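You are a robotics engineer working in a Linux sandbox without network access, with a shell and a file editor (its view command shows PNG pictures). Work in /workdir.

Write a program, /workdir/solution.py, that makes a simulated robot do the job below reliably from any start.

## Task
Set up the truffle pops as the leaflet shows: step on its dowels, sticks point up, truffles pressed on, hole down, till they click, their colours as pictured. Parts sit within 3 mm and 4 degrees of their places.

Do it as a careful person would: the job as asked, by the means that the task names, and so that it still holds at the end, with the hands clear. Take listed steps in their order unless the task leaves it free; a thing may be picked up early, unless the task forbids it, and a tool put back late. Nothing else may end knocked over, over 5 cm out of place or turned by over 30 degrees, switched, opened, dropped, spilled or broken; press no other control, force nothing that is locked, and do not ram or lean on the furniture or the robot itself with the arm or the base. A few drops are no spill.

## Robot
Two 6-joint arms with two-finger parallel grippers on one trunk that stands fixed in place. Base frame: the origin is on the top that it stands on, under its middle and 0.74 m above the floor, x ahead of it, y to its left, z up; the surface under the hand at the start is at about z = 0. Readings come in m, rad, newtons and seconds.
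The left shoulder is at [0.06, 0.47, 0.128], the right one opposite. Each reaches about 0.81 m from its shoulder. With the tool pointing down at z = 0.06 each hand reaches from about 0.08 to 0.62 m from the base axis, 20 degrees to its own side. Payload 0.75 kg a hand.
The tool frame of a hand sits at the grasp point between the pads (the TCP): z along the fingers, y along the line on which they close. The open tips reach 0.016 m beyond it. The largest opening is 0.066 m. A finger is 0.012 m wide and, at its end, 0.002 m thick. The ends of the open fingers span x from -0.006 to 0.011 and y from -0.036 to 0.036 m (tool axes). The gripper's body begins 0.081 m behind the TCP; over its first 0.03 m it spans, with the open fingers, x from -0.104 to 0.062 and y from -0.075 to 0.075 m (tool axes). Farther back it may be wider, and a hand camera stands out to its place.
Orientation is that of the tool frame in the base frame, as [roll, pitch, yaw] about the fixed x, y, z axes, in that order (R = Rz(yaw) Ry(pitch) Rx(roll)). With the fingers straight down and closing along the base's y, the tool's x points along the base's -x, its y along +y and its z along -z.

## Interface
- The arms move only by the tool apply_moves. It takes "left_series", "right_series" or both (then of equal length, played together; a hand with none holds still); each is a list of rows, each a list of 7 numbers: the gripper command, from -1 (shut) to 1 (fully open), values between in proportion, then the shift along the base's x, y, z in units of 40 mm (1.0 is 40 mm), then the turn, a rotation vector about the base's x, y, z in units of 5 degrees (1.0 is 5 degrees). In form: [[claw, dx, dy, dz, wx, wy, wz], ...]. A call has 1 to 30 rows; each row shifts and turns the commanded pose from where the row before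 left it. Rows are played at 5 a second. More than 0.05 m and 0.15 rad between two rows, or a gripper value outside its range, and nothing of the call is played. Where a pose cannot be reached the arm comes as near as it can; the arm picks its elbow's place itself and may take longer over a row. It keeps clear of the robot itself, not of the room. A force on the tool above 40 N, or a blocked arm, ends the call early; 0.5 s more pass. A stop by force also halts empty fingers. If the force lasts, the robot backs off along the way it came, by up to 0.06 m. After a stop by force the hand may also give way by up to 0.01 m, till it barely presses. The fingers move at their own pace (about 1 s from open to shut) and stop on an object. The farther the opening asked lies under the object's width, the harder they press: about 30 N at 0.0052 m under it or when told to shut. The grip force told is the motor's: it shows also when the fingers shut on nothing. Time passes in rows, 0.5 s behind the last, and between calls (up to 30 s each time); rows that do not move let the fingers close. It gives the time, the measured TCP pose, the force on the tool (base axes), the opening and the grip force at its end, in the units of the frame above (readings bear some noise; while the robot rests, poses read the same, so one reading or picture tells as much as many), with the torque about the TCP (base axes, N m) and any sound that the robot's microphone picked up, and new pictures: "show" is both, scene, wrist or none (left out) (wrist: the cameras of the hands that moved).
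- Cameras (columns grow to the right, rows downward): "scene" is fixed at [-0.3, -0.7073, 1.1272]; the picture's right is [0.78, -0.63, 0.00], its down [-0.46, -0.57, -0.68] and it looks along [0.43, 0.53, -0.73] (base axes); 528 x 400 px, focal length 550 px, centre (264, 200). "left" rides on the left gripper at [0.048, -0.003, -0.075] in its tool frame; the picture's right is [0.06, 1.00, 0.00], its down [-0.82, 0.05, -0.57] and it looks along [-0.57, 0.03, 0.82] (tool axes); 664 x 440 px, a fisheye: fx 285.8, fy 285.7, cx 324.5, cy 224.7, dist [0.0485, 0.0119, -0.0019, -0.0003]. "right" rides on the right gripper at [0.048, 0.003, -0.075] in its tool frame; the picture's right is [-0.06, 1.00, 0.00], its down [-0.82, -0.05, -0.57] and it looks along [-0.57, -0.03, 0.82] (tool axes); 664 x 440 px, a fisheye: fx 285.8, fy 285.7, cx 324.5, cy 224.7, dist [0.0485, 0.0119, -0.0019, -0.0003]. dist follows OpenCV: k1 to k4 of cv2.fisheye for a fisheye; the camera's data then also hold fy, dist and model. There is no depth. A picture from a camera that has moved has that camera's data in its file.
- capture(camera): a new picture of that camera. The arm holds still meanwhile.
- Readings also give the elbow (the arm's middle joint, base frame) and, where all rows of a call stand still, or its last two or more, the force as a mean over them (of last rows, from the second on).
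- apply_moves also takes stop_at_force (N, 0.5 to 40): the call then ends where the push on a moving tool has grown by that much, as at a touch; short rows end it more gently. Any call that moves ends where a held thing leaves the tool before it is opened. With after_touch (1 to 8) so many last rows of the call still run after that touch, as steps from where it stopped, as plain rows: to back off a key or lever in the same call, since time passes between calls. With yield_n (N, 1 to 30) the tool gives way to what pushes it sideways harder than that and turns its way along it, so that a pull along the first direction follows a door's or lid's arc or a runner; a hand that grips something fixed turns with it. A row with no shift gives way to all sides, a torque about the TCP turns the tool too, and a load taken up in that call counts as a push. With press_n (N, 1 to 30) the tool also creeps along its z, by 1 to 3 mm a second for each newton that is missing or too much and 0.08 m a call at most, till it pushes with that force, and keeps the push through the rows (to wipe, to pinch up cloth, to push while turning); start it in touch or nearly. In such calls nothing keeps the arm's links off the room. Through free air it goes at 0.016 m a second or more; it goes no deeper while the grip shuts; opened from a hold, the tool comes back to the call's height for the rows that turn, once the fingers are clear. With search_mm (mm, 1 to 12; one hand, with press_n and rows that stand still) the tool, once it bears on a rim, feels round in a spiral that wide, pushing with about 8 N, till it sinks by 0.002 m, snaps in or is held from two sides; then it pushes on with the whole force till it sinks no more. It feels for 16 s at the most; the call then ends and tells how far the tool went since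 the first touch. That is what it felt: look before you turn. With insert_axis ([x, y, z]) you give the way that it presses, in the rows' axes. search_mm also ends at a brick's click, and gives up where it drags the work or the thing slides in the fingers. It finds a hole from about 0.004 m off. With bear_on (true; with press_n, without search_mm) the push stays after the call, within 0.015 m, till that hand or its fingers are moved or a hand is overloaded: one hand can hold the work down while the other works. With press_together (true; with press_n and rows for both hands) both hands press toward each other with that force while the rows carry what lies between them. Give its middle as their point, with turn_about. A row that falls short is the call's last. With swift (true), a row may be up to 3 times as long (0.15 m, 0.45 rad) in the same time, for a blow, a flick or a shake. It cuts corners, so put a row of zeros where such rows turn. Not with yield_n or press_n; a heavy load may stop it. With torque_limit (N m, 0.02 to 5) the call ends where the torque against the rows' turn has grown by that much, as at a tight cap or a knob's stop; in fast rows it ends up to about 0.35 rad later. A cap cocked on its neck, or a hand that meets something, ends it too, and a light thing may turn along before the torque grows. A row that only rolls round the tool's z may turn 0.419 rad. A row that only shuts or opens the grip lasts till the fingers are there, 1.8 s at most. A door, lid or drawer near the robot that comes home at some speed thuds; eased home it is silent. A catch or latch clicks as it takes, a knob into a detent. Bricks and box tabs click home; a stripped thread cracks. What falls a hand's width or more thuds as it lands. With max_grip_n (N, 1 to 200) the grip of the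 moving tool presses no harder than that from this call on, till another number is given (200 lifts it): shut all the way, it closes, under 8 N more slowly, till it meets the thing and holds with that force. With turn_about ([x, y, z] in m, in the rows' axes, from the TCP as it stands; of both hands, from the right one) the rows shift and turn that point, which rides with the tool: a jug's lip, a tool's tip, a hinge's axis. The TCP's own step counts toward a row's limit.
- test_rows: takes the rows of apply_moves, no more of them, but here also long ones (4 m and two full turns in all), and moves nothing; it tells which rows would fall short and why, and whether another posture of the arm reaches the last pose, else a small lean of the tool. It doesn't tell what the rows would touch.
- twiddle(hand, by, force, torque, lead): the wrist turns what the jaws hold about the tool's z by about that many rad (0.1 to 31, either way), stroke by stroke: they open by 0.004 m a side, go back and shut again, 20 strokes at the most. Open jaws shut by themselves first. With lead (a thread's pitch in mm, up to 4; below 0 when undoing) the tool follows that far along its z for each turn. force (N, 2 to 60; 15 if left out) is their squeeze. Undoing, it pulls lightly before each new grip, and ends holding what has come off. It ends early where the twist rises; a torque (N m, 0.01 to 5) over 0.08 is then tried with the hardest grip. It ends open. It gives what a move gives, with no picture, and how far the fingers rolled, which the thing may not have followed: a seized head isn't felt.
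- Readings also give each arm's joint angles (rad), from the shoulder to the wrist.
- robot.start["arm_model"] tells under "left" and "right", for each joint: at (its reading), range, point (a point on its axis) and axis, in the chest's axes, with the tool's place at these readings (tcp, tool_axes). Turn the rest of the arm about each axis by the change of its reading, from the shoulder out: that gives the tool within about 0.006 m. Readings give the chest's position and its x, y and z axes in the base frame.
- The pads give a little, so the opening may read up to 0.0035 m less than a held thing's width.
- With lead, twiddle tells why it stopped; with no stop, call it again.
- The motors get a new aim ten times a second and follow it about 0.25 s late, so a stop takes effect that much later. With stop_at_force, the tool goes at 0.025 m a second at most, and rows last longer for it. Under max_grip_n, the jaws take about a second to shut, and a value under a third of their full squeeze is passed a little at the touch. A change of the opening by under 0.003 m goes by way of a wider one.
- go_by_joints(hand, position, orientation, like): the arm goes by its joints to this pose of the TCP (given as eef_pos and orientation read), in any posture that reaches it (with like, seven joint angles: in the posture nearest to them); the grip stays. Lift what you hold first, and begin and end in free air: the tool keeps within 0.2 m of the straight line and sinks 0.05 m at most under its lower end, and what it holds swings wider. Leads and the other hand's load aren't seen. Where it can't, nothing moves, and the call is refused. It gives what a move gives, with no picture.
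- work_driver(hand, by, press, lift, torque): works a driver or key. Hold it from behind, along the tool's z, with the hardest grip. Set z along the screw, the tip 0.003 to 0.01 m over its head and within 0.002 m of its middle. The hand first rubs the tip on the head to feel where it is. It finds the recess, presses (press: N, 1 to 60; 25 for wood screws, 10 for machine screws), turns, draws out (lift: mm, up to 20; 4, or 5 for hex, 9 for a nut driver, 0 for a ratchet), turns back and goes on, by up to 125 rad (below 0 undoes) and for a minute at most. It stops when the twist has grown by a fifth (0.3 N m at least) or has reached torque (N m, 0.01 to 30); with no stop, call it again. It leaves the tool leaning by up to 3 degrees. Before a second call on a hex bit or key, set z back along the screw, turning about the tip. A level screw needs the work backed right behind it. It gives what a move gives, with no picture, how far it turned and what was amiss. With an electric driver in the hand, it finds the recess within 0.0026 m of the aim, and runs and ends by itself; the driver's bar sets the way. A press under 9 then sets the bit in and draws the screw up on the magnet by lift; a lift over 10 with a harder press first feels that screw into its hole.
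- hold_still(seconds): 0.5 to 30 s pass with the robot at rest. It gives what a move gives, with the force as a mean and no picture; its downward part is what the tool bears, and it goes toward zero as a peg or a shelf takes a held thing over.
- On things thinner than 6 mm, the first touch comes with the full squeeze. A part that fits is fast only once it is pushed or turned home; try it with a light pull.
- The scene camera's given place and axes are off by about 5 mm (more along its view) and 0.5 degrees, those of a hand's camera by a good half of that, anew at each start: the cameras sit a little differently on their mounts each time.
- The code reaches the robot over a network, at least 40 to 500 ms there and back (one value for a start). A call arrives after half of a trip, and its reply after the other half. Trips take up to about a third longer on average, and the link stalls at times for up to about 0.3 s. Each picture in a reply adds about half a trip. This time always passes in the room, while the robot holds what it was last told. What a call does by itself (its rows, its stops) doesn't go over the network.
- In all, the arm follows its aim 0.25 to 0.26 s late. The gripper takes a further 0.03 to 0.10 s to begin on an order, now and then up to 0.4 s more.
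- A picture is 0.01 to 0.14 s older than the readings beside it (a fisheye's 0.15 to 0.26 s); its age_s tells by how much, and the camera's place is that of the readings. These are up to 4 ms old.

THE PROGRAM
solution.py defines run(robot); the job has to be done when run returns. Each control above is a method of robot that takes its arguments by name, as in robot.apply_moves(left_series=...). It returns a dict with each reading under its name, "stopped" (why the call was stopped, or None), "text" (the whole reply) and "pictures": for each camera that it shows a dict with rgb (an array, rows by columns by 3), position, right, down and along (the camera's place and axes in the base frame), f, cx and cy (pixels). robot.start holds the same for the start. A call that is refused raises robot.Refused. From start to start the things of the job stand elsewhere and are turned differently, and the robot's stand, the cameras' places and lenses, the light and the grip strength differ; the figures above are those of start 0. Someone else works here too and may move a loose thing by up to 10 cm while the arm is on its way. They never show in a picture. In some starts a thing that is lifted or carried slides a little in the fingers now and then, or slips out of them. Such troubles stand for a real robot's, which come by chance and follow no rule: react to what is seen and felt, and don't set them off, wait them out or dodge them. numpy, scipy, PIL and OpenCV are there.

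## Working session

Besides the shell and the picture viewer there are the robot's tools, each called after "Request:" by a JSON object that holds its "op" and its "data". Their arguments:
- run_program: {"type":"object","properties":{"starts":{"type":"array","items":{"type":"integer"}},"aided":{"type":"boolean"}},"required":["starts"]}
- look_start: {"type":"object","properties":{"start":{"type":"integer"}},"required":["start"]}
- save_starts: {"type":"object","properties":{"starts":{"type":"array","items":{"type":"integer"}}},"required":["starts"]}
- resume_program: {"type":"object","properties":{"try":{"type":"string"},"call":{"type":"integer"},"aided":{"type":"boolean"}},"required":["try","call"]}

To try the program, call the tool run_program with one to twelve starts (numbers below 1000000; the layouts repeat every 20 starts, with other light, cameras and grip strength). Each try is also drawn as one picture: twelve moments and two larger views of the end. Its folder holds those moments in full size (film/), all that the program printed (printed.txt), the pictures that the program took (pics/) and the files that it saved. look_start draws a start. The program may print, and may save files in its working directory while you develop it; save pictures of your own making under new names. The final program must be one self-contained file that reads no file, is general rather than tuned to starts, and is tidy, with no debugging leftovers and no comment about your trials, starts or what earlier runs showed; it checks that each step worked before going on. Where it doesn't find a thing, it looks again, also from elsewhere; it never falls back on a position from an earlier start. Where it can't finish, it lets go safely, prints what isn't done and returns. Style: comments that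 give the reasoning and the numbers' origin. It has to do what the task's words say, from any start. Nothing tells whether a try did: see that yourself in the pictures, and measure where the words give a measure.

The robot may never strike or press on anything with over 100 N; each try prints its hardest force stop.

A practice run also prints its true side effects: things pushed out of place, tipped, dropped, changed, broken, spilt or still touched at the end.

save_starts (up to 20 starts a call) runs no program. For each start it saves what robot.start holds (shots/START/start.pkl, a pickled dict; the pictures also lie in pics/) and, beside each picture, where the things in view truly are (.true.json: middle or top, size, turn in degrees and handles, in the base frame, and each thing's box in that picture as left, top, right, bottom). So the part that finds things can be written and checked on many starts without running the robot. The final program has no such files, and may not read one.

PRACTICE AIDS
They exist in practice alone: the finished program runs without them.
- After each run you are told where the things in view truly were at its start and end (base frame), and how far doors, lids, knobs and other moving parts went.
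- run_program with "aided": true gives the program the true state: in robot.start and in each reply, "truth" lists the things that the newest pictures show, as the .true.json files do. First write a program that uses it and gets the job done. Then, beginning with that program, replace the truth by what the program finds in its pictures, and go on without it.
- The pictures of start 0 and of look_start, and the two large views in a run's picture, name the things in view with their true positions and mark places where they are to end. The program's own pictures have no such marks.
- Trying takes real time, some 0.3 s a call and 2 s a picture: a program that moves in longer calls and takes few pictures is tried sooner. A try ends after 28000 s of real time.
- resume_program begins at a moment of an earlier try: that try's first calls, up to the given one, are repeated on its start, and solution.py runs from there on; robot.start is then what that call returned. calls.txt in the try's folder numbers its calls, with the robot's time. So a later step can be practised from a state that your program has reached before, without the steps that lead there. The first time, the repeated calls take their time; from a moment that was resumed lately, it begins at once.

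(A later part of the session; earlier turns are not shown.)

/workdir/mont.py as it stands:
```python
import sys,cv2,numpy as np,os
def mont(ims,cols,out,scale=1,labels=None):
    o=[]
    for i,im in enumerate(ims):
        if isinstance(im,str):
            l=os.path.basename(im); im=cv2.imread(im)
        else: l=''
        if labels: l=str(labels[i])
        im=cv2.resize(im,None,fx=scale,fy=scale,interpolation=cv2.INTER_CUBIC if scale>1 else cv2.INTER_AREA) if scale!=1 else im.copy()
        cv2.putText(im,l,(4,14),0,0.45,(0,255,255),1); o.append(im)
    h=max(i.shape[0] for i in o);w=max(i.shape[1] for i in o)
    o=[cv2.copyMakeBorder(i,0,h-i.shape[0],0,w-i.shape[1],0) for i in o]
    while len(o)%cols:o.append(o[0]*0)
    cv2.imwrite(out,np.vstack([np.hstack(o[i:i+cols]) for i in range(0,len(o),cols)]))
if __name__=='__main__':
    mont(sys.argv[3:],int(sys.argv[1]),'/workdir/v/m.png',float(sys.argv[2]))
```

Request:
{"op": "run_program", "data": {"starts": [135,136,137,138,139,141,142,144,145,143,150,155]}}

```text
start 135: the program ran to its end; ended at 1102 s after 434 calls; force stops 0; side effects: none; picture: runs/028_start135/film.png
truly, at the start (base frame, m): pop stand middle [0.21, 0.027, 0.034], turned 27.0 degrees; upper step middle [0.383, 0.034, 0.029], turned -91.0 degrees; pop stick middle [0.306, 0.338, 0.07], turned -91.0 degrees; pop stick middle [0.305, 0.296, 0.07], turned -91.0 degrees; pop stick middle [0.305, 0.254, 0.07], turned -91.0 degrees; pop stick middle [0.305, 0.212, 0.07], turned -91.0 degrees; pop stick middle [0.356, 0.337, 0.07], turned -91.0 degrees; pop stick middle [0.355, 0.295, 0.07], turned -91.0 degrees; pop stick middle [0.355, 0.253, 0.07], turned -91.0 degrees; pop stick middle [0.354, 0.211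, 0.07], turned -91.0 degrees; raspberry truffle middle [0.421, -0.131, 0.029], turned 38.0 degrees; cocoa truffle middle [0.318, -0.202, 0.033], turned -132.0 degrees; almond truffle middle [0.434, -0.205, 0.029], turned -47.0 degrees; raspberry truffle middle [0.161, -0.104, 0.029], turned -169.0 degrees; almond truffle middle [0.207, -0.187, 0.03], turned 136.0 degrees; raspberry truffle middle [0.239, -0.298, 0.029], turned -82.0 degrees
truly, at the end (base frame, m): pop stand middle [0.21, 0.027, 0.034], turned 27.0 degrees; upper step middle [0.197, 0.053, 0.055], turned -153.0 degrees; pop stick middle [0.124, 0.018, 0.102], turned -153.0 degrees; pop stick middle [0.172, 0.042, 0.102], turned -109.0 degrees; pop stick middle [0.219, 0.066, 0.102], turned -94.0 degrees; pop stick middle [0.267, 0.09, 0.102], turned -109.0 degrees; pop stick middle [0.293, 0.039, 0.072], turned -143.0 degrees; pop stick middle [0.245, 0.014, 0.072], turned -81.0 degrees; pop stick middle [0.197, -0.011, 0.072], turned -93.0 degrees; pop stick middle [0.151, -0.034, 0.072], turned -93.0 degrees; raspberry truffle middle [0.291, 0.041, 0.121], turned 124.0 degrees; cocoa truffle middle [0.217, 0.066, 0.151], turned -121.0 degrees; almond truffle middle [0.122, 0.02, 0.151], turned -33.0 degrees; raspberry truffle middle [0.17, 0.044, 0.151], turned 114.0 degrees; almond truffle middle [0.265, 0.091, 0.151], turned -162.0 degrees; raspberry truffle middle [0.152, -0.032, 0.121], turned 177.0 degrees
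Setback: the cocoa truffle isn't where it was.
The truffle pops are set up.

start 136: the program ran to its end; ended at 1875 s after 720 calls; force stops 0; side effects: none; picture: runs/028_start136/film.png
truly, at the start (base frame, m): pop stand middle [0.272, 0.116, 0.034], turned -47.0 degrees; upper step middle [0.424, 0.092, 0.029], turned -91.0 degrees; pop stick middle [0.348, 0.396, 0.07], turned -91.0 degrees; pop stick middle [0.347, 0.354, 0.07], turned -91.0 degrees; pop stick middle [0.347, 0.312, 0.07], turned -91.0 degrees; pop stick middle [0.346, 0.27, 0.07], turned -91.0 degrees; pop stick middle [0.398, 0.395, 0.07], turned -91.0 degrees; pop stick middle [0.397, 0.353, 0.07], turned -91.0 degrees; pop stick middle [0.397, 0.311, 0.07], turned -91.0 degrees; raspberry truffle middle [0.286, -0.051, 0.029], turned 104.0 degrees; cocoa truffle middle [0.26, -0.226, 0.029], turned 60.0 degrees; almond truffle middle [0.491, -0.252, 0.029], turned -73.0 degrees; raspberry truffle middle [0.242, -0.107, 0.029], turned 79.0 degrees; almond truffle middle [0.332, -0.188, 0.033], turned 133.0 degrees; raspberry truffle middle [0.266, -0.308, 0.029], turned -179.0 degrees; cocoa truffle middle [0.367, -0.39, 0.015], turned 49.0 degrees
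truly, at the end (base frame, m): pop stand middle [0.272, 0.116, 0.034], turned -47.0 degrees; upper step middle [0.293, 0.136, 0.055], turned -47.0 degrees; pop stick middle [0.239, 0.194, 0.102], turned -123.0 degrees; pop stick middle [0.306, 0.037, 0.072], turned -92.0 degrees; pop stick middle [0.269, 0.076, 0.072], turned -122.0 degrees; pop stick middle [0.197, 0.157, 0.072], turned -137.0 degrees; pop stick middle [0.232, 0.116, 0.072], turned -77.0 degrees; pop stick middle [0.31, 0.114, 0.102], turned -61.0 degrees; pop stick middle [0.349, 0.075, 0.102], turned -77.0 degrees; raspberry truffle middle [0.278, 0.153, 0.151], turned 72.0 degrees; cocoa truffle middle [0.309, 0.113, 0.151], turned 106.0 degrees; almond truffle middle [0.351, 0.073, 0.151], turned 11.0 degrees; raspberry truffle middle [0.198, 0.158, 0.121], turned 166.0 degrees; almond truffle middle [0.241, 0.192, 0.151], turned -139.0 degrees; raspberry truffle middle [0.266, -0.308, 0.029], turned -179.0 degrees; cocoa truffle middle [0.366, -0.4, 0.015], turned 43.0 degrees
Setback: the cocoa truffle isn't where it was.
Setback: the cocoa truffle isn't where it was.
Setback: the cocoa truffle isn't where it was.
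Setback: the cocoa truffle isn't where it was.
Setback: the cocoa truffle isn't where it was.
Setback: the cocoa truffle isn't where it was.
Setback: the cocoa truffle isn't where it was.
Setback: the cocoa truffle isn't where it was.
Setback: the cocoa truffle isn't where it was.
Setback: the cocoa truffle isn't where it was.
Setback: the cocoa truffle isn't where it was.
Setback: the cocoa truffle isn't where it was.
Setback: the cocoa truffle isn't where it was.
Setback: the cocoa truffle isn't where it was.
Setback: the cocoa truffle isn't where it was.
Setback: the cocoa truffle isn't where it was.
Setback: the cocoa truffle isn't where it was.
Setback: the cocoa truffle isn't where it was.
Setback: the cocoa truffle isn't where it was.
Setback: the cocoa truffle isn't where it was.
Not done: place 6 has no truffle; place 7 has no truffle; place 8 has no truffle; the pops aren't checked.

start 137: the program ran to its end; ended at 1594 s after 633 calls; force stops 0; side effects: none; picture: runs/028_start137/film.png
truly, at the start (base frame, m): pop stand middle [0.216, 0.113, 0.034], turned -68.0 degrees; upper step middle [0.479, 0.195, 0.029], turned 93.0 degrees; pop stick middle [0.359, 0.363, 0.07], turned -90.0 degrees; pop stick middle [0.359, 0.321, 0.07], turned -90.0 degrees; pop stick middle [0.359, 0.279, 0.07], turned -90.0 degrees; pop stick middle [0.359, 0.237, 0.07], turned -90.0 degrees; pop stick middle [0.409, 0.363, 0.07], turned -90.0 degrees; pop stick middle [0.409, 0.321, 0.07], turned -90.0 degrees; pop stick middle [0.409, 0.279, 0.07], turned -90.0 degrees; pop stick middle [0.409, 0.237, 0.07], turned -90.0 degrees; raspberry truffle middle [0.344, -0.178, 0.033], turned -107.0 degrees; cocoa truffle middle [0.243, -0.056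, 0.029], turned -26.0 degrees; almond truffle middle [0.449, -0.487, 0.016], turned 53.0 degrees; raspberry truffle middle [0.422, -0.032, 0.029], turned -107.0 degrees; almond truffle middle [0.483, -0.132, 0.029], turned -74.0 degrees; raspberry truffle middle [0.393, -0.248, 0.033], turned 178.0 degrees
truly, at the end (base frame, m): pop stand middle [0.216, 0.113, 0.034], turned -68.0 degrees; upper step middle [0.243, 0.124, 0.055], turned 112.0 degrees; pop stick middle [0.158, 0.179, 0.072], turned -157.0 degrees; pop stick middle [0.181, 0.128, 0.072], turned -81.0 degrees; pop stick middle [0.2, 0.079, 0.072], turned -81.0 degrees; pop stick middle [0.221, 0.027, 0.072], turned -81.0 degrees; pop stick middle [0.215, 0.2, 0.102], turned -141.0 degrees; pop stick middle [0.232, 0.148, 0.102], turned -70.0 degrees; pop stick middle [0.252, 0.099, 0.102], turned -81.0 degrees; pop stick middle [0.274, 0.051, 0.102], turned -82.0 degrees; raspberry truffle middle [0.223, 0.027, 0.121], turned -41.0 degrees; cocoa truffle middle [0.183, 0.128, 0.121], turned -47.0 degrees; almond truffle middle [0.201, 0.081, 0.121], turned -60.0 degrees; raspberry truffle middle [0.231, 0.146, 0.151], turned -117.0 degrees; almond truffle middle [0.275, 0.052, 0.151], turned -39.0 degrees; raspberry truffle middle [0.156, 0.18, 0.121], turned -115.0 degrees
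Setback: the leaflet couldn't be read.
Setback: the almond truffle isn't where it was.
Setback: the raspberry truffle isn't where it was.
Setback: the raspberry truffle isn't where it was.
Setback: the raspberry truffle isn't where it was.
Setback: the raspberry truffle isn't where it was.
Setback: the raspberry truffle isn't where it was.
Setback: the raspberry truffle isn't where it was.
Setback: the raspberry truffle isn't where it was.
Setback: the raspberry truffle isn't where it was.
The truffle pops are set up.

start 138: the program ran to its end; ended at 1153 s after 399 calls; force stops 0; side effects: none; picture: runs/028_start138/film.png
truly, at the start (base frame, m): pop stand middle [0.227, -0.036, 0.034], turned -62.0 degrees; upper step middle [0.492, -0.044, 0.029], turned 93.0 degrees; pop stick middle [0.35, 0.273, 0.07], turned -90.0 degrees; pop stick middle [0.35, 0.231, 0.07], turned -90.0 degrees; pop stick middle [0.35, 0.189, 0.07], turned -90.0 degrees; pop stick middle [0.35, 0.147, 0.07], turned -90.0 degrees; pop stick middle [0.4, 0.273, 0.07], turned -90.0 degrees; pop stick middle [0.4, 0.231, 0.07], turned -90.0 degrees; pop stick middle [0.4, 0.189, 0.07], turned -90.0 degrees; pop stick middle [0.4, 0.147, 0.07], turned -90.0 degrees; raspberry truffle middle [0.275, -0.197, 0.029], turned -130.0 degrees; cocoa truffle middle [0.466, -0.205, 0.03], turned -27.0 degrees; almond truffle middle [0.493, -0.442, 0.029], turned -47.0 degrees; raspberry truffle middle [0.398, -0.438, 0.03], turned 103.0 degrees; almond truffle middle [0.368, -0.335, 0.033], turned -15.0 degrees; raspberry truffle middle [0.226, -0.28, 0.029], turned 148.0 degrees
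truly, at the end (base frame, m): pop stand middle [0.227, -0.036, 0.034], turned -62.0 degrees; upper step middle [0.253, -0.023, 0.055], turned 118.0 degrees; pop stick middle [0.291, -0.092, 0.102], turned -132.0 degrees; pop stick middle [0.267, -0.046, 0.102], turned -106.0 degrees; pop stick middle [0.242, 0.002, 0.102], turned -107.0 degrees; pop stick middle [0.217, 0.05, 0.102], turned -108.0 degrees; pop stick middle [0.241, -0.12, 0.072], turned -137.0 degrees; pop stick middle [0.215, -0.072, 0.072], turned -122.0 degrees; pop stick middle [0.191, -0.026, 0.072], turned -105.0 degrees; pop stick middle [0.162, 0.023, 0.072], turned -126.0 degrees; raspberry truffle middle [0.244, 0.003, 0.151], turned -26.0 degrees; cocoa truffle middle [0.193, -0.026, 0.121], turned 45.0 degrees; almond truffle middle [0.216, -0.07, 0.121], turned -3.0 degrees; raspberry truffle middle [0.243, -0.12, 0.121], turned 85.0 degrees; almond truffle middle [0.219, 0.051, 0.151], turned 29.0 degrees; raspberry truffle middle [0.16, 0.023, 0.121], turned 132.0 degrees
The truffle pops are set up.

start 139: the program ran to its end; ended at 996 s after 385 calls; force stops 0; side effects: none; picture: runs/028_start139/film.png
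truly, at the start (base frame, m): pop stand middle [0.212, -0.045, 0.034], turned -122.0 degrees; upper step middle [0.437, -0.042, 0.029], turned -90.0 degrees; pop stick middle [0.355, 0.261, 0.07], turned -90.0 degrees; pop stick middle [0.356, 0.219, 0.07], turned -90.0 degrees; pop stick middle [0.356, 0.177, 0.07], turned -90.0 degrees; pop stick middle [0.356, 0.135, 0.07], turned -90.0 degrees; pop stick middle [0.405, 0.261, 0.07], turned -90.0 degrees; pop stick middle [0.406, 0.219, 0.07], turned -90.0 degrees; pop stick middle [0.406, 0.177, 0.07], turned -90.0 degrees; pop stick middle [0.406, 0.135, 0.07], turned -90.0 degrees; raspberry truffle middle [0.281, -0.355, 0.029], turned -170.0 degrees; cocoa truffle middle [0.28, -0.231, 0.029], turned -127.0 degrees; almond truffle middle [0.498, -0.134, 0.029], turned 119.0 degrees; raspberry truffle middle [0.36, -0.417, 0.033], turned -89.0 degrees; almond truffle middle [0.292, -0.417, 0.029], turned -106.0 degrees; raspberry truffle middle [0.479, -0.315, 0.029], turned 106.0 degrees
truly, at the end (base frame, m): pop stand middle [0.212, -0.045, 0.034], turned -122.0 degrees; upper step middle [0.237, -0.06, 0.055], turned -122.0 degrees; pop stick middle [0.196, -0.128, 0.102], turned -100.0 degrees; pop stick middle [0.224, -0.082, 0.102], turned -122.0 degrees; pop stick middle [0.253, -0.037, 0.102], turned -121.0 degrees; pop stick middle [0.281, 0.008, 0.102], turned -108.0 degrees; pop stick middle [0.143, -0.098, 0.072], turned -137.0 degrees; pop stick middle [0.173, -0.051, 0.072], turned -121.0 degrees; pop stick middle [0.203, -0.007, 0.072], turned -107.0 degrees; pop stick middle [0.231, 0.04, 0.072], turned -90.0 degrees; raspberry truffle middle [0.233, 0.041, 0.121], turned 115.0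 degrees; cocoa truffle middle [0.205, -0.008, 0.121], turned -159.0 degrees; almond truffle middle [0.283, 0.007, 0.151], turned 132.0 degrees; raspberry truffle middle [0.142, -0.097, 0.121], turned -18.0 degrees; almond truffle middle [0.173, -0.05, 0.121], turned -108.0 degrees; raspberry truffle middle [0.255, -0.037, 0.151], turned 166.0 degrees
The truffle pops are set up.

start 141: the program ran to its end; ended at 1264 s after 512 calls; force stops 0; side effects: none; picture: runs/028_start141/film.png
truly, at the start (base frame, m): pop stand middle [0.199, -0.004, 0.034], turned -64.0 degrees; upper step middle [0.434, 0.062, 0.029], turned -99.0 degrees; pop stick middle [0.303, 0.301, 0.07], turned -91.0 degrees; pop stick middle [0.302, 0.259, 0.07], turned -91.0 degrees; pop stick middle [0.301, 0.217, 0.07], turned -91.0 degrees; pop stick middle [0.301, 0.175, 0.07], turned -91.0 degrees; pop stick middle [0.353, 0.301, 0.07], turned -91.0 degrees; pop stick middle [0.352, 0.259, 0.07], turned -91.0 degrees; pop stick middle [0.351, 0.217, 0.07], turned -91.0 degrees; pop stick middle [0.351, 0.175, 0.07], turned -91.0 degrees; raspberry truffle middle [0.229, -0.343, 0.029], turned -91.0 degrees; cocoa truffle middle [0.225, -0.232, 0.029], turned -146.0 degrees; almond truffle middle [0.244, -0.483, 0.016], turned -33.0 degrees; raspberry truffle middle [0.42, -0.323, 0.029], turned 4.0 degrees; almond truffle middle [0.162, -0.207, 0.029], turned -166.0 degrees; raspberry truffle middle [0.317, -0.289, 0.033], turned -78.0 degrees
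truly, at the end (base frame, m): pop stand middle [0.199, -0.004, 0.034], turned -64.0 degrees; upper step middle [0.225, 0.009, 0.055], turned -64.0 degrees; pop stick middle [0.259, -0.062, 0.102], turned -110.0 degrees; pop stick middle [0.237, -0.014, 0.102], turned -95.0 degrees; pop stick middle [0.214, 0.035, 0.102], turned -110.0 degrees; pop stick middle [0.189, 0.084, 0.102], turned -109.0 degrees; pop stick middle [0.208, -0.088, 0.072], turned -110.0 degrees; pop stick middle [0.184, -0.039, 0.072], turned -109.0 degrees; raspberry truffle middle [0.208, -0.085, 0.121], turned -171.0 degrees; cocoa truffle middle [0.165, 0.006, 0.121], turned -89.0 degrees; almond truffle middle [0.258, -0.061, 0.151], turned 51.0 degrees; raspberry truffle middle [0.141, 0.058, 0.121], turned 28.0 degrees; almond truffle middle [0.188, 0.085, 0.151], turned -94.0 degrees; raspberry truffle middle [0.214, 0.037, 0.151], turned -23.0 degrees; cocoa truffle middle [0.238, -0.012, 0.151], turned 0.0 degrees; almond truffle middle [0.183, -0.037, 0.121], turned 85.0 degrees
The truffle pops are set up.

start 142: the program ran to its end; ended at 1245 s after 485 calls; force stops 0; side effects: none; picture: runs/028_start142/film.png
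truly, at the start (base frame, m): pop stand middle [0.165, 0.086, 0.034], turned 101.0 degrees; upper step middle [0.384, 0.056, 0.029], turned -90.0 degrees; pop stick middle [0.304, 0.359, 0.07], turned -90.0 degrees; pop stick middle [0.304, 0.317, 0.07], turned -90.0 degrees; pop stick middle [0.304, 0.275, 0.07], turned -90.0 degrees; pop stick middle [0.304, 0.233, 0.07], turned -90.0 degrees; pop stick middle [0.354, 0.359, 0.07], turned -90.0 degrees; pop stick middle [0.354, 0.317, 0.07], turned -90.0 degrees; pop stick middle [0.354, 0.275, 0.07], turned -90.0 degrees; pop stick middle [0.354, 0.233, 0.07], turned -90.0 degrees; raspberry truffle middle [0.318, 0.129, 0.029], turned -83.0 degrees; cocoa truffle middle [0.471, -0.196, 0.029], turned -165.0 degrees; almond truffle middle [0.196, -0.219, 0.029], turned 51.0 degrees; raspberry truffle middle [0.297, -0.312, 0.033], turned -71.0 degrees; almond truffle middle [0.455, -0.289, 0.029], turned 159.0 degrees; raspberry truffle middle [0.201, -0.435, 0.015], turned 172.0 degrees
truly, at the end (base frame, m): pop stand middle [0.164, 0.086, 0.034], turned 101.0 degrees; upper step middle [0.136, 0.08, 0.055], turned -79.0 degrees; pop stick middle [0.196, 0.065, 0.072], turned -141.0 degrees; pop stick middle [0.129, 0.108, 0.102], turned -93.0 degrees; pop stick middle [0.119, 0.161, 0.102], turned -113.0 degrees; pop stick middle [0.208, 0.012, 0.072], turned -119.0 degrees; pop stick middle [0.186, 0.118, 0.072], turned -85.0 degrees; pop stick middle [0.149, 0.001, 0.102], turned -89.0 degrees; raspberry truffle middle [0.138, 0.056, 0.151], turned -136.0 degrees; cocoa truffle middle [0.127, 0.109, 0.151], turned -48.0 degrees; almond truffle middle [0.146, 0.001, 0.151], turned 126.0 degrees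; raspberry truffle middle [0.209, 0.012, 0.122], turned 109.0 degrees; almond truffle middle [0.184, 0.118, 0.121], turned 46.0 degrees; raspberry truffle middle [0.175, 0.173, 0.121], turned 21.0 degrees; cocoa truffle middle [0.194, 0.067, 0.121], turned 63.0 degrees; almond truffle middle [0.117, 0.161, 0.151], turned -110.0 degrees
Setback: the raspberry truffle isn't where it was.
The truffle pops are set up.

start 144: the program ran to its end; ended at 1175 s after 466 calls; force stops 0; side effects: none; picture: runs/028_start144/film.png
truly, at the start (base frame, m): pop stand middle [0.236, 0.004, 0.034], turned -89.0 degrees; upper step middle [0.431, 0.039, 0.029], turned 96.0 degrees; pop stick middle [0.291, 0.308, 0.07], turned -89.0 degrees; pop stick middle [0.292, 0.266, 0.07], turned -89.0 degrees; pop stick middle [0.293, 0.224, 0.07], turned -89.0 degrees; pop stick middle [0.293, 0.182, 0.07], turned -89.0 degrees; pop stick middle [0.341, 0.308, 0.07], turned -89.0 degrees; pop stick middle [0.342, 0.266, 0.07], turned -89.0 degrees; pop stick middle [0.343, 0.224, 0.07], turned -89.0 degrees; pop stick middle [0.343, 0.182, 0.07], turned -89.0 degrees; raspberry truffle middle [0.21, -0.363, 0.029], turned 103.0 degrees; cocoa truffle middle [0.417, -0.369, 0.03], turned 133.0 degrees; almond truffle middle [0.282, -0.285, 0.033], turned -44.0 degrees; raspberry truffle middle [0.139, 0.01, 0.029], turned -68.0 degrees; almond truffle middle [0.382, -0.508, 0.015], turned -158.0 degrees; raspberry truffle middle [0.469, -0.244, 0.029], turned 101.0 degrees
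truly, at the end (base frame, m): pop stand middle [0.236, 0.004, 0.034], turned -89.0 degrees; upper step middle [0.265, 0.004, 0.055], turned 91.0 degrees; pop stick middle [0.267, -0.075, 0.102], turned -65.0 degrees; pop stick middle [0.267, -0.023, 0.102], turned -104.0 degrees; pop stick middle [0.263, 0.031, 0.102], turned -89.0 degrees; pop stick middle [0.263, 0.087, 0.102], turned -103.0 degrees; pop stick middle [0.209, -0.079, 0.072], turned -119.0 degrees; pop stick middle [0.209, -0.022, 0.072], turned -103.0 degrees; raspberry truffle middle [0.211, -0.08, 0.121], turned 13.0 degrees; cocoa truffle middle [0.202, 0.031, 0.121], turned -178.0 degrees; almond truffle middle [0.263, 0.089, 0.151], turned 35.0 degrees; raspberry truffle middle [0.261, 0.03, 0.151], turned -128.0 degrees; almond truffle middle [0.21, -0.02, 0.121], turned -16.0 degrees; raspberry truffle middle [0.209, 0.086, 0.121], turned 149.0 degrees; cocoa truffle middle [0.27, -0.022, 0.151], turned -25.0 degrees; almond truffle middle [0.268, -0.072, 0.151], turned 148.0 degrees
The truffle pops are set up.

start 145: the program ran to its end; ended at 1282 s after 539 calls; force stops 0; side effects: none; picture: runs/028_start145/film.png
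truly, at the start (base frame, m): pop stand middle [0.227, -0.013, 0.033], turned 154.0 degrees; upper step middle [0.424, 0.001, 0.029], turned -92.0 degrees; pop stick middle [0.352, 0.306, 0.07], turned -92.0 degrees; pop stick middle [0.351, 0.264, 0.07], turned -92.0 degrees; pop stick middle [0.35, 0.222, 0.07], turned -92.0 degrees; pop stick middle [0.349, 0.18, 0.07], turned -92.0 degrees; pop stick middle [0.402, 0.305, 0.07], turned -92.0 degrees; pop stick middle [0.401, 0.263, 0.07], turned -92.0 degrees; pop stick middle [0.4, 0.221, 0.07], turned -92.0 degrees; pop stick middle [0.399, 0.179, 0.07], turned -92.0 degrees; raspberry truffle middle [0.474, -0.163, 0.029], turned 39.0 degrees; cocoa truffle middle [0.495, -0.317, 0.029], turned 113.0 degrees; almond truffle middle [0.284, -0.191, 0.03], turned 161.0 degrees; raspberry truffle middle [0.399, -0.475, 0.016], turned 75.0 degrees; almond truffle middle [0.217, -0.142, 0.029], turned -149.0 degrees; raspberry truffle middle [0.354, -0.261, 0.033], turned 142.0 degrees
truly, at the end (base frame, m): pop stand middle [0.227, -0.013, 0.033], turned 154.0 degrees; upper step middle [0.214, -0.039, 0.054], turned -26.0 degrees; pop stick middle [0.285, -0.073, 0.102], turned -147.0 degrees; pop stick middle [0.236, -0.05, 0.101], turned -115.0 degrees; pop stick middle [0.187, -0.026, 0.1], turned -102.0 degrees; pop stick middle [0.139, -0.002, 0.099], turned -126.0 degrees; pop stick middle [0.311, -0.022, 0.072], turned -118.0 degrees; pop stick middle [0.262, 0.002, 0.072], turned -102.0 degrees; pop stick middle [0.213, 0.025, 0.071], turned -103.0 degrees; raspberry truffle middle [0.233, -0.049, 0.151], turned 124.0 degrees; cocoa truffle middle [0.26, 0.004, 0.121], turned 55.0 degrees; almond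 truffle middle [0.282, -0.072, 0.151], turned 163.0 degrees; raspberry truffle middle [0.308, -0.022, 0.122], turned -144.0 degrees; almond truffle middle [0.137, 0.0, 0.149], turned 157.0 degrees; raspberry truffle middle [0.161, 0.05, 0.119], turned 175.0 degrees; cocoa truffle middle [0.185, -0.025, 0.15], turned 19.0 degrees
Setback: the stand isn't where it was.
Setback: the stand isn't where it was.
The truffle pops are set up.

start 143: the program ran to its end; ended at 1980 s after 740 calls; force stops 0; side effects: none; picture: runs/028_start143/film.png
truly, at the start (base frame, m): pop stand middle [0.175, 0.106, 0.034], turned -135.0 degrees; upper step middle [0.417, 0.197, 0.029], turned 94.0 degrees; pop stick middle [0.304, 0.413, 0.07], turned -91.0 degrees; pop stick middle [0.304, 0.371, 0.07], turned -91.0 degrees; pop stick middle [0.303, 0.329, 0.07], turned -91.0 degrees; pop stick middle [0.303, 0.287, 0.07], turned -91.0 degrees; pop stick middle [0.354, 0.412, 0.07], turned -91.0 degrees; pop stick middle [0.354, 0.37, 0.07], turned -91.0 degrees; pop stick middle [0.353, 0.328, 0.07], turned -91.0 degrees; pop stick middle [0.353, 0.286, 0.07], turned -91.0 degrees; raspberry truffle middle [0.239, -0.163, 0.029], turned -47.0 degrees; cocoa truffle middle [0.432, -0.217, 0.029], turned 52.0 degrees; almond truffle middle [0.29, -0.346, 0.015], turned -175.0 degrees; raspberry truffle middle [0.407, -0.309, 0.029], turned -153.0 degrees; almond truffle middle [0.213, -0.268, 0.029], turned 20.0 degrees; raspberry truffle middle [0.293, -0.071, 0.033], turned 51.0 degrees
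truly, at the end (base frame, m): pop stand middle [0.175, 0.105, 0.034], turned -135.0 degrees; upper step middle [0.196, 0.085, 0.055], turned 45.0 degrees; pop stick middle [0.216, 0.105, 0.102], turned -74.0 degrees; pop stick middle [0.097, 0.068, 0.072], turned -165.0 degrees; pop stick middle [0.137, 0.106, 0.072], turned -152.0 degrees; pop stick middle [0.178, 0.065, 0.102], turned -91.0 degrees; pop stick middle [0.14, 0.027, 0.102], turned -94.0 degrees; raspberry truffle middle [0.096, 0.068, 0.121], turned -59.0 degrees; cocoa truffle middle [0.178, 0.145, 0.121], turned 155.0 degrees; almond truffle middle [0.139, 0.105, 0.121], turned -32.0 degrees; raspberry truffle middle [0.215, 0.181, 0.121], turned -94.0 degrees; almond truffle middle [0.142, 0.026, 0.151], turned 3.0 degrees; raspberry truffle middle [0.218, 0.105, 0.151], turned 154.0 degrees; cocoa truffle middle [0.18, 0.064, 0.151], turned -148.0 degrees; almond truffle middle [0.256, 0.143, 0.151], turned 70.0 degrees; stick holder middle [0.319, 0.352, 0.028], turned -90.0 degrees
Setback: the raspberry truffle isn't where it was.
The truffle pops are set up.

start 150: the program ran to its end; ended at 1217 s after 443 calls; force stops 0; side effects: none; picture: runs/028_start150/film.png
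truly, at the start (base frame, m): pop stand middle [0.228, -0.041, 0.033], turned -1.0 degrees; upper step middle [0.435, 0.018, 0.029], turned -90.0 degrees; pop stick middle [0.356, 0.321, 0.07], turned -90.0 degrees; pop stick middle [0.355, 0.279, 0.07], turned -90.0 degrees; pop stick middle [0.355, 0.237, 0.07], turned -90.0 degrees; pop stick middle [0.355, 0.195, 0.07], turned -90.0 degrees; pop stick middle [0.406, 0.321, 0.07], turned -90.0 degrees; pop stick middle [0.405, 0.279, 0.07], turned -90.0 degrees; pop stick middle [0.405, 0.237, 0.07], turned -90.0 degrees; pop stick middle [0.405, 0.195, 0.07], turned -90.0 degrees; raspberry truffle middle [0.229, 0.15, 0.029], turned -41.0 degrees; cocoa truffle middle [0.391, -0.264, 0.033], turned 61.0 degrees; almond truffle middle [0.325, -0.431, 0.015], turned -21.0 degrees; raspberry truffle middle [0.492, -0.391, 0.029], turned 4.0 degrees; almond truffle middle [0.286, -0.311, 0.029], turned -7.0 degrees; raspberry truffle middle [0.374, -0.43, 0.015], turned 141.0 degrees
truly, at the end (base frame, m): pop stand middle [0.229, -0.041, 0.033], turned -1.0 degrees; upper step middle [0.228, -0.012, 0.054], turned -1.0 degrees; pop stick middle [0.307, -0.012, 0.102], turned -104.0 degrees; pop stick middle [0.253, -0.012, 0.101], turned -103.0 degrees; pop stick middle [0.199, -0.011, 0.1], turned -104.0 degrees; pop stick middle [0.145, -0.01, 0.099], turned -126.0 degrees; pop stick middle [0.307, -0.071, 0.072], turned -90.0 degrees; pop stick middle [0.253, -0.069, 0.071], turned -90.0 degrees; pop stick middle [0.199, -0.069, 0.07], turned -135.0 degrees; raspberry truffle middle [0.196, -0.011, 0.15], turned -131.0 degrees; cocoa truffle middle [0.196, -0.069, 0.12], turned 169.0 degrees; almond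 truffle middle [0.251, -0.068, 0.12], turned -21.0 degrees; raspberry truffle middle [0.304, -0.071, 0.121], turned 64.0 degrees; almond truffle middle [0.142, -0.009, 0.149], turned 36.0 degrees; raspberry truffle middle [0.142, -0.068, 0.119], turned 62.0 degrees; cocoa truffle middle [0.25, -0.011, 0.15], turned -118.0 degrees
The truffle pops are set up.

start 155: the program ran to its end; ended at 1233 s after 473 calls; force stops 0; side effects: none; picture: runs/028_start155/film.png
truly, at the start (base frame, m): pop stand middle [0.21, 0.027, 0.034], turned 27.0 degrees; upper step middle [0.383, 0.034, 0.029], turned -91.0 degrees; pop stick middle [0.306, 0.338, 0.07], turned -91.0 degrees; pop stick middle [0.305, 0.296, 0.07], turned -91.0 degrees; pop stick middle [0.305, 0.254, 0.07], turned -91.0 degrees; pop stick middle [0.305, 0.212, 0.07], turned -91.0 degrees; pop stick middle [0.356, 0.337, 0.07], turned -91.0 degrees; pop stick middle [0.355, 0.295, 0.07], turned -91.0 degrees; pop stick middle [0.355, 0.253, 0.07], turned -91.0 degrees; pop stick middle [0.354, 0.211, 0.07], turned -91.0 degrees; raspberry truffle middle [0.421, -0.131, 0.029], turned 38.0 degrees; cocoa truffle middle [0.318, -0.202, 0.033], turned -132.0 degrees; almond truffle middle [0.434, -0.205, 0.029], turned -47.0 degrees; raspberry truffle middle [0.161, -0.104, 0.029], turned -169.0 degrees; almond truffle middle [0.207, -0.187, 0.03], turned 136.0 degrees; raspberry truffle middle [0.239, -0.298, 0.029], turned -82.0 degrees
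truly, at the end (base frame, m): pop stand middle [0.21, 0.027, 0.034], turned 27.0 degrees; upper step middle [0.196, 0.053, 0.055], turned -153.0 degrees; pop stick middle [0.123, 0.018, 0.102], turned -150.0 degrees; pop stick middle [0.267, 0.09, 0.102], turned -108.0 degrees; pop stick middle [0.293, 0.039, 0.072], turned -142.0 degrees; pop stick middle [0.245, 0.014, 0.072], turned -82.0 degrees; pop stick middle [0.198, -0.01, 0.072], turned -91.0 degrees; pop stick middle [0.15, -0.034, 0.072], turned -93.0 degrees; raspberry truffle middle [0.291, 0.04, 0.122], turned 94.0 degrees; cocoa truffle middle [0.216, 0.066, 0.151], turned -120.0 degrees; almond truffle middle [0.121, 0.019, 0.151], turned -32.0 degrees; raspberry truffle middle [0.169, 0.043, 0.151], turned 112.0 degrees; almond truffle middle [0.265, 0.091, 0.151], turned 109.0 degrees; raspberry truffle middle [0.15, -0.032, 0.121], turned -132.0 degrees; cocoa truffle middle [0.196, -0.008, 0.121], turned -155.0 degrees; almond truffle middle [0.243, 0.016, 0.121], turned 46.0 degrees
Setback: the cocoa truffle isn't where it was.
Setback: the raspberry truffle isn't where it was.
The truffle pops are set up.
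```

```bash
cd /workdir; sed -n 300,400p src/90_job.py; ls runs/028_start136/pics | wc -l; ls runs/028_start136/pics | tail -30 | tr '\n' ' '; tail -22 runs/028_start136/calls.txt | cut -c1-150
```

```text
        return self.best_of(plans, f"no hand can take the {truffle.flavour} truffle")

    def find_truffle(self, place):
        """A loose truffle of the place's flavour, looked for all over the bench if none is known."""
        def fitting(misses=1):
            return [t for t in self.truffles if t.flavour == self.flavours[place] and t.misses <= misses]

        if not fitting():
            self.search(fitting)
        if not fitting(np.inf):
            raise Setback(f"no {self.flavours[place]} truffle is to be seen")
        return min(fitting(np.inf), key=lambda truffle: (truffle.misses, -truffle.middle[1]))

    def forget(self, truffle):
        self.truffles = [other for other in self.truffles if other is not truffle]

    def follow_truffle(self, arm, truffle, cover=0.3):
        """A truffle's pose anew, from the arm's newest picture; `cover` of its outline must show."""
        ball = Ball(arm.view, carry(inv(arm.view.frame), truffle.middle), 25)
        if ball.cover < cover or ball.flavour != truffle.flavour:
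            self.forget(truffle)
            raise Setback(f"the {truffle.flavour} truffle isn't where it was")
        truffle.middle, hole = carry(arm.view.frame, ball.middle), ball.hole(arm.view)
        if hole is not None:
            truffle.hole = arm.view.frame[:3, :3] @ hole
        say('     ball', mm(truffle.middle), round(norm(ball.middle), 3), round(ball.cover, 2), 'dark', round(ball.darkness, 2), 'tilt', round(angle(truffle.hole, -UP) / DEG), tr('truffle', truffle.middle))  #DEV
        return pose(truffle.middle)

    def take_truffle(self, place):
        truffle = self.find_truffle(place)
        truffle.misses += 1
        arm = self.free_arm(truffle.middle)
        self.peer(arm, truffle.middle, 0.18)
        self.note_truffles(arm.view)
        self.follow_truffle(arm, truffle, cover=0.5)  # no finger hides it yet
        note('rims', arm.view, middle=truffle.middle, rims=find_rims(arm.view, truffle.middle))  #DEV
        arm, way = self.plan_truffle(truffle, place, find_rims(arm.view, truffle.middle))
        say('TRUFFLE', arm.hand, truffle.flavour, '->', place, 'lean', round(np.arctan2(-way[2, 0], -way[2, 2]) / DEG))  #DEV
        self.pick(arm, "truffle", pose(truffle.middle), way, lambda: self.follow_truffle(arm, truffle))
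        self.forget(truffle)
        arm.load.frame[:3, :3] = axes_along(arm.tool[:3, :3].T @ -truffle.hole)
        arm.load.flavour = truffle.flavour
        arm.load.origin = arm.tool @ arm.load.frame
        self.lift(arm, 0.01)
        if arm.load.frame[2, 3] > 0.010:  # it has slid to the fingertips: better grip it anew
            self.set_down(arm, arm.load.origin)

    def find_hole(self, arm):
        """Show the held truffle to the other hand's camera: its underside, then its flanks.

        The hands meet midway between the shoulders, above the finished pops. If the hole
        doesn't show, a finger covers it. Gives whether it was seen.
        """
        other, side, load = self.other(arm), arm.side, arm.load
        meeting, axes = MEETING * [1, side, 1], tool_axes(side * 90 * DEG, 55 * DEG)
        outlook = pose(meeting + [0, -0.165 * side, -0.035] - axes @ other.mount[:3, 3], axes)
        self.park(other)
        other.set_grip(WIDEST)
        for lean, spin in ((70, 0), (25, 0), (25, 180)):
            shown = pose(meeting, tool_axes(-side * 85 * DEG, lean * DEG)) @ spun(spin * DEG)
            if lean == 70:
                self.travel(arm, shown)
                self.travel(other, outlook, look=True)
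            else:
                arm.go(*arm.chain.swing(arm.tool, shown)[1:])
                other.look()
            arm.look()
            self.check_load(arm)
            for eye in (other, arm):
                ball = Ball(eye.view, (inv(eye.camera) @ arm.tool @ load.frame)[:3, 3], 30)
                hole = ball.hole(eye.view) if ball.cover > 0.4 else None
                say('   hole', eye.hand, spin, round(ball.cover, 2), getattr(ball, 'darkness', None), tl(arm)); note('hole', eye.view, middle=(arm.tool @ load.frame)[:3, 3])  #DEV
                if hole is not None:
                    hole = (inv(arm.tool) @ eye.camera)[:3, :3] @ hole
                    say('   hole off', (turn_of(turn_between(-load.frame[:3, 2], hole)) / DEG).round(1), 'tilt', round(angle(arm.tool[:3, :3] @ hole, -UP) / DEG))  #DEV
                    hole = spoil(hole)  #DEV
                    load.frame[:3, :3] = axes_along(-hole)
                    load.skin = Skin(arm.view, inv(arm.mount) @ load.frame)
                    return True
        load.frame[:3, :3] = axes_along(Y * np.copysign(1, load.frame[1, 2]))
        return False

    def plan_rest(self, arm, place):
        """A flat free spot for a held truffle, handy for the arm that is to take it from there."""
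        hole, obstacles = -arm.load.frame[:3, 2], self.obstacles()
        taker = arm
        if place is not None and angle(hole, self.downward(hole)) < 20 * DEG:
            taker = max(self.arms, key=lambda arm: self.handiness(arm, place))
        room = KDTree(obstacles[:, :2]).query(SPOTS[:, :2])[0]
        awkward = np.abs(norm(SPOTS - taker.chain.shoulder, axis=1) - 0.4) + 0.3 * np.abs(SPOTS[:, 1])
        comfort = 2 * self.flat + 0.3 * np.minimum(room, 0.08) - 0.05 * awkward
        opening, plans = Load.OPENING["truffle"], []
        for i in np.argsort(-comfort):
            rest = pose(SPOTS[i] + UP * 0.015)
            if len(plans) > 40 or room[i] < 0.04:
                continue
            taking = self.best_turn(taker, rest, Load.hold("truffle", 20), opening, obstacles)[0]
            for lean in (None, -20, -5, 10, 25, 38) if taking > -np.inf else ():
                hold = pose(arm.load.frame[:3, 3], axes_along(-self.downward(hole, lean)))
                merit, spin = self.best_turn(arm, rest, hold, opening, obstacles)
                if spin is not None:
836
747_right.json 747_right.png 748_right.json 748_right.png 755_left.json 755_left.png 758_right.json 758_right.png 760_right.json 760_right.png 761_right.json 761_right.png 763_right.json 763_right.png 764_right.json 764_right.png 770_left.json 770_left.png 773_right.json 773_right.png 774_right.json 774_right.png 775_right.json 775_right.png 777_right.json 777_right.png 778_right.json 778_right.png 784_left.json 784_left.png 699 1812.0 s apply_moves
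700 1814.3 s apply_moves
701 1816.9 s apply_moves
702 1820.1 s apply_moves
703 1826.0 s apply_moves
704 1827.7 s apply_moves
705 1833.1 s apply_moves
706 1837.2 s apply_moves
707 1839.8 s apply_moves
708 1844.0 s apply_moves
709 1845.6 s apply_moves
710 1849.4 s apply_moves
711 1851.6 s apply_moves
712 1852.7 s apply_moves
713 1853.5 s apply_moves
714 1855.7 s apply_moves
715 1858.3 s apply_moves
716 1861.6 s apply_moves
717 1867.4 s apply_moves
718 1868.8 s apply_moves
719 1869.7 s apply_moves
720 1875.1 s apply_moves
```

```bash
cd /workdir && grep -v '#DEV$' src/80_handling.py
```

```text
# ---------------------------------------------------------------------------
# Taking things up and fitting them, by eye
# ---------------------------------------------------------------------------


class Handling(Bench):
    def watch(self, arm, name):
        """Follow a block in the arm's newest picture; it may have been nudged meanwhile."""
        if not self.sight(arm, name):
            self.belief.touched(name, 3)
            if not self.sight(arm, name):
                raise Setback(f"the {name} isn't where it was")

    def check_load(self, arm, buried=0.0):
        """Measure in the newest picture how the load sits in the fingers: it may have slid."""
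        load = arm.load
        if not load.fills(arm.opening):
            raise Setback(f"the {arm.hand} hand has no proper hold of the {load.kind}")
        frame = inv(arm.mount) @ load.frame
        if load.kind == "step":
            frame = held_step(arm.view, frame)
        elif load.kind == "stick":
            swing = (0, 0) if buried else (0.25, 30)
            for ranges in ((swing, (0, 0), (0.02, 20)), ((0.012, 3), (0.012, 3), (0.0015, 3))):
                pivot = carry(inv(arm.mount @ frame), UP * Load.GRIP["stick"][1])[2]
                frame = Stick(arm.view, frame, pivot, ranges, buried, shaded=True).pose
        else:
            frame = self.held_truffle(arm.view, load, frame)
        load.frame = arm.mount @ frame

    @staticmethod
    def held_truffle(view, load, frame):
        """Its pose anew. Flecks at rest outweigh its outline, which wood behind it may blur."""
        axes = load.skin and load.skin.axes_in(Skin(view, frame))
        if axes is not None and norm(turn_of(axes @ frame[:3, :3].T)) < 2.5 * DEG:
            return frame
        ball = max((Ball(view, frame[:3, 3], reach) for reach in (3, 12, 45)), key=lambda ball: ball.support)
        if ball.cover < 0.3:
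            raise Setback("the truffle isn't to be seen in the fingers")
        axes = load.skin and load.skin.axes_in(Skin(view, pose(ball.middle)))
        if axes is None and angle(ball.middle, frame[:3, 3]) > DEG:
            load.skin = None
        return pose(ball.middle, frame[:3, :3] if axes is None else axes)

    def pick(self, arm, kind, frame, way, follow):
        """Grip a thing that has the pose `frame`, with the tool at `frame @ way`.

        `follow()` gives the thing's pose anew from the newest picture.
        """
        self.park(self.other(arm))
        arm.set_grip(Load.OPENING[kind])
        self.travel(arm, raised(frame @ way, 0.06), look=True)
        frame = follow()
        arm.go(raised(frame @ way, 0.04), raised(frame @ way, 0.01), pace=0.012, look=True)
        frame = follow()
        for _ in range(3):
            arm.go(frame @ way, pace=0.006, look=True, free=False)
            frame = follow()
            miss = inv(arm.tool) @ frame @ way
            if np.all(np.abs(miss[:3, 3]) < [0.002, 0.0015, 0.0025]):
                break
        arm.set_grip(Load.SQUEEZE[kind], look=True)
        if not Load(kind, frame).fills(arm.opening):
            raise Setback(f"the {arm.hand} hand missed the {kind}")
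        frame = follow()
        arm.load = Load(kind, inv(arm.tool) @ frame)
        arm.load.origin = frame

    def lift(self, arm, slowly):
        """Raise the load, slowly over the way that it is still in its hole."""
        start = arm.tool
        arm.go(raised(start, slowly), pace=0.005, free=False)
        arm.go(self.lifted(arm, start, start[2, 3] + 0.06), pace=0.015, look=True)
        if arm.load.kind != "stick":  # which doesn't show against the wooden holder
            self.check_load(arm)

    def hover(self, arm, seat, height):
        """Bring the load over the pose `seat()` on the stand, and see that all is as it was."""
        self.park(self.other(arm))
        target = raised(seat(), height) @ inv(arm.load.frame)
        self.travel(arm, self.lifted(arm, target, 0), look=True)
        self.belief.touched("stand", 0.5)
        self.watch(arm, "stand")
        self.check_load(arm)

    def height_over(self, arm, seat, buried):
        """After a move in touch with the stand: how far the load still is above its seat."""
        self.belief.touched("stand")
        self.watch(arm, "stand")
        self.check_load(arm, buried)
        return (inv(seat()) @ arm.tool @ arm.load.frame)[2, 3]

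    def thread(self, arm, seat, entry):
        """Lower the load till hole and peg have engaged; they meet `entry` above `seat()`.

        The chamfers catch it from about 1 mm off. Further goes vary the aim, mostly ahead and
        back, which one camera judges least well. Gives the way that is left to the seat.
        """
        facing, skin = arm.load.frame[:3, 2], arm.load.skin
        for ahead, aside in ((0, 0), (0, 0), (1.5, 0), (-1.5, 0), (0, 1.5), (0, -1.5), (3, 0), (-3, 0)):
            shift = pose(turn(UP * heading(-arm.tool[:3, 0])) @ [ahead, aside, 6] / 1000)
            for trust, tolerance in zip((0.85, 0.6, 0.5, 0.5, 0.5, 0.5), np.geomspace(0.0005, 0.0015, 6)):
                turned = angle(facing, arm.load.frame[:3, 2]) > 8 * DEG  # the hand's room was checked for less
                if turned or arm.load.skin is not skin:
                    raise Setback(f"the {arm.load.kind} has turned in the fingers")
                arm.come_down(shift @ seat() @ pose(UP * entry) @ inv(arm.load.frame), trust)
                self.watch(arm, "stand")
                self.check_load(arm)
                miss = (arm.tool @ arm.load.frame)[:3, 3] - carry(shift @ seat(), UP * entry)
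                if norm(miss[:2]) < tolerance:
                    break
            arm.sink(0.014 + max(miss[2], -0.01))
            height = self.height_over(arm, seat, entry)
            if entry - 0.004 < height < entry - 0.0015:  # it is in the chamfer
                arm.sink(0, newtons=2)
                height = self.height_over(arm, seat, entry)
            if height < entry - 0.004:
                return height
            arm.go(raised(arm.tool, 0.01), pace=0.004, look=True, free=False)
            self.belief.touched("stand")
            self.check_load(arm)
        raise Setback(f"the {arm.load.kind} doesn't engage")

    def push_home(self, arm, seat, entry, tolerance):
        """Thread the load and lower it, with 4 N at most: a stick slides at 5. Is it seen seated?"""
        height = self.thread(arm, seat, entry)
        for newtons in (1, 2.5, 4):
            arm.sink(max(height, 0), newtons)
            height = self.height_over(arm, seat, entry)
            if height < tolerance:
                return True
            arm.go(raised(seat(), height) @ inv(arm.load.frame), pace=0.003, free=False)  # it may be cocked
        return False

    def let_go(self, arm):
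        """Open without jerking the load, rise clear of it and take a picture."""
        kind, arm.load = arm.load.kind, None
        arm.ease()
        arm.set_grip(Load.OPENING[kind])
        start = arm.tool
        arm.go(raised(start, 0.035), self.lifted(arm, start, start[2, 3] + 0.06), pace=0.012, look=True)
```

```bash
cd /workdir && python3 mont.py 3 0.7 $(ls runs/028_start136/pics/*right.png | tail -9)
```

```text
(no output)
```

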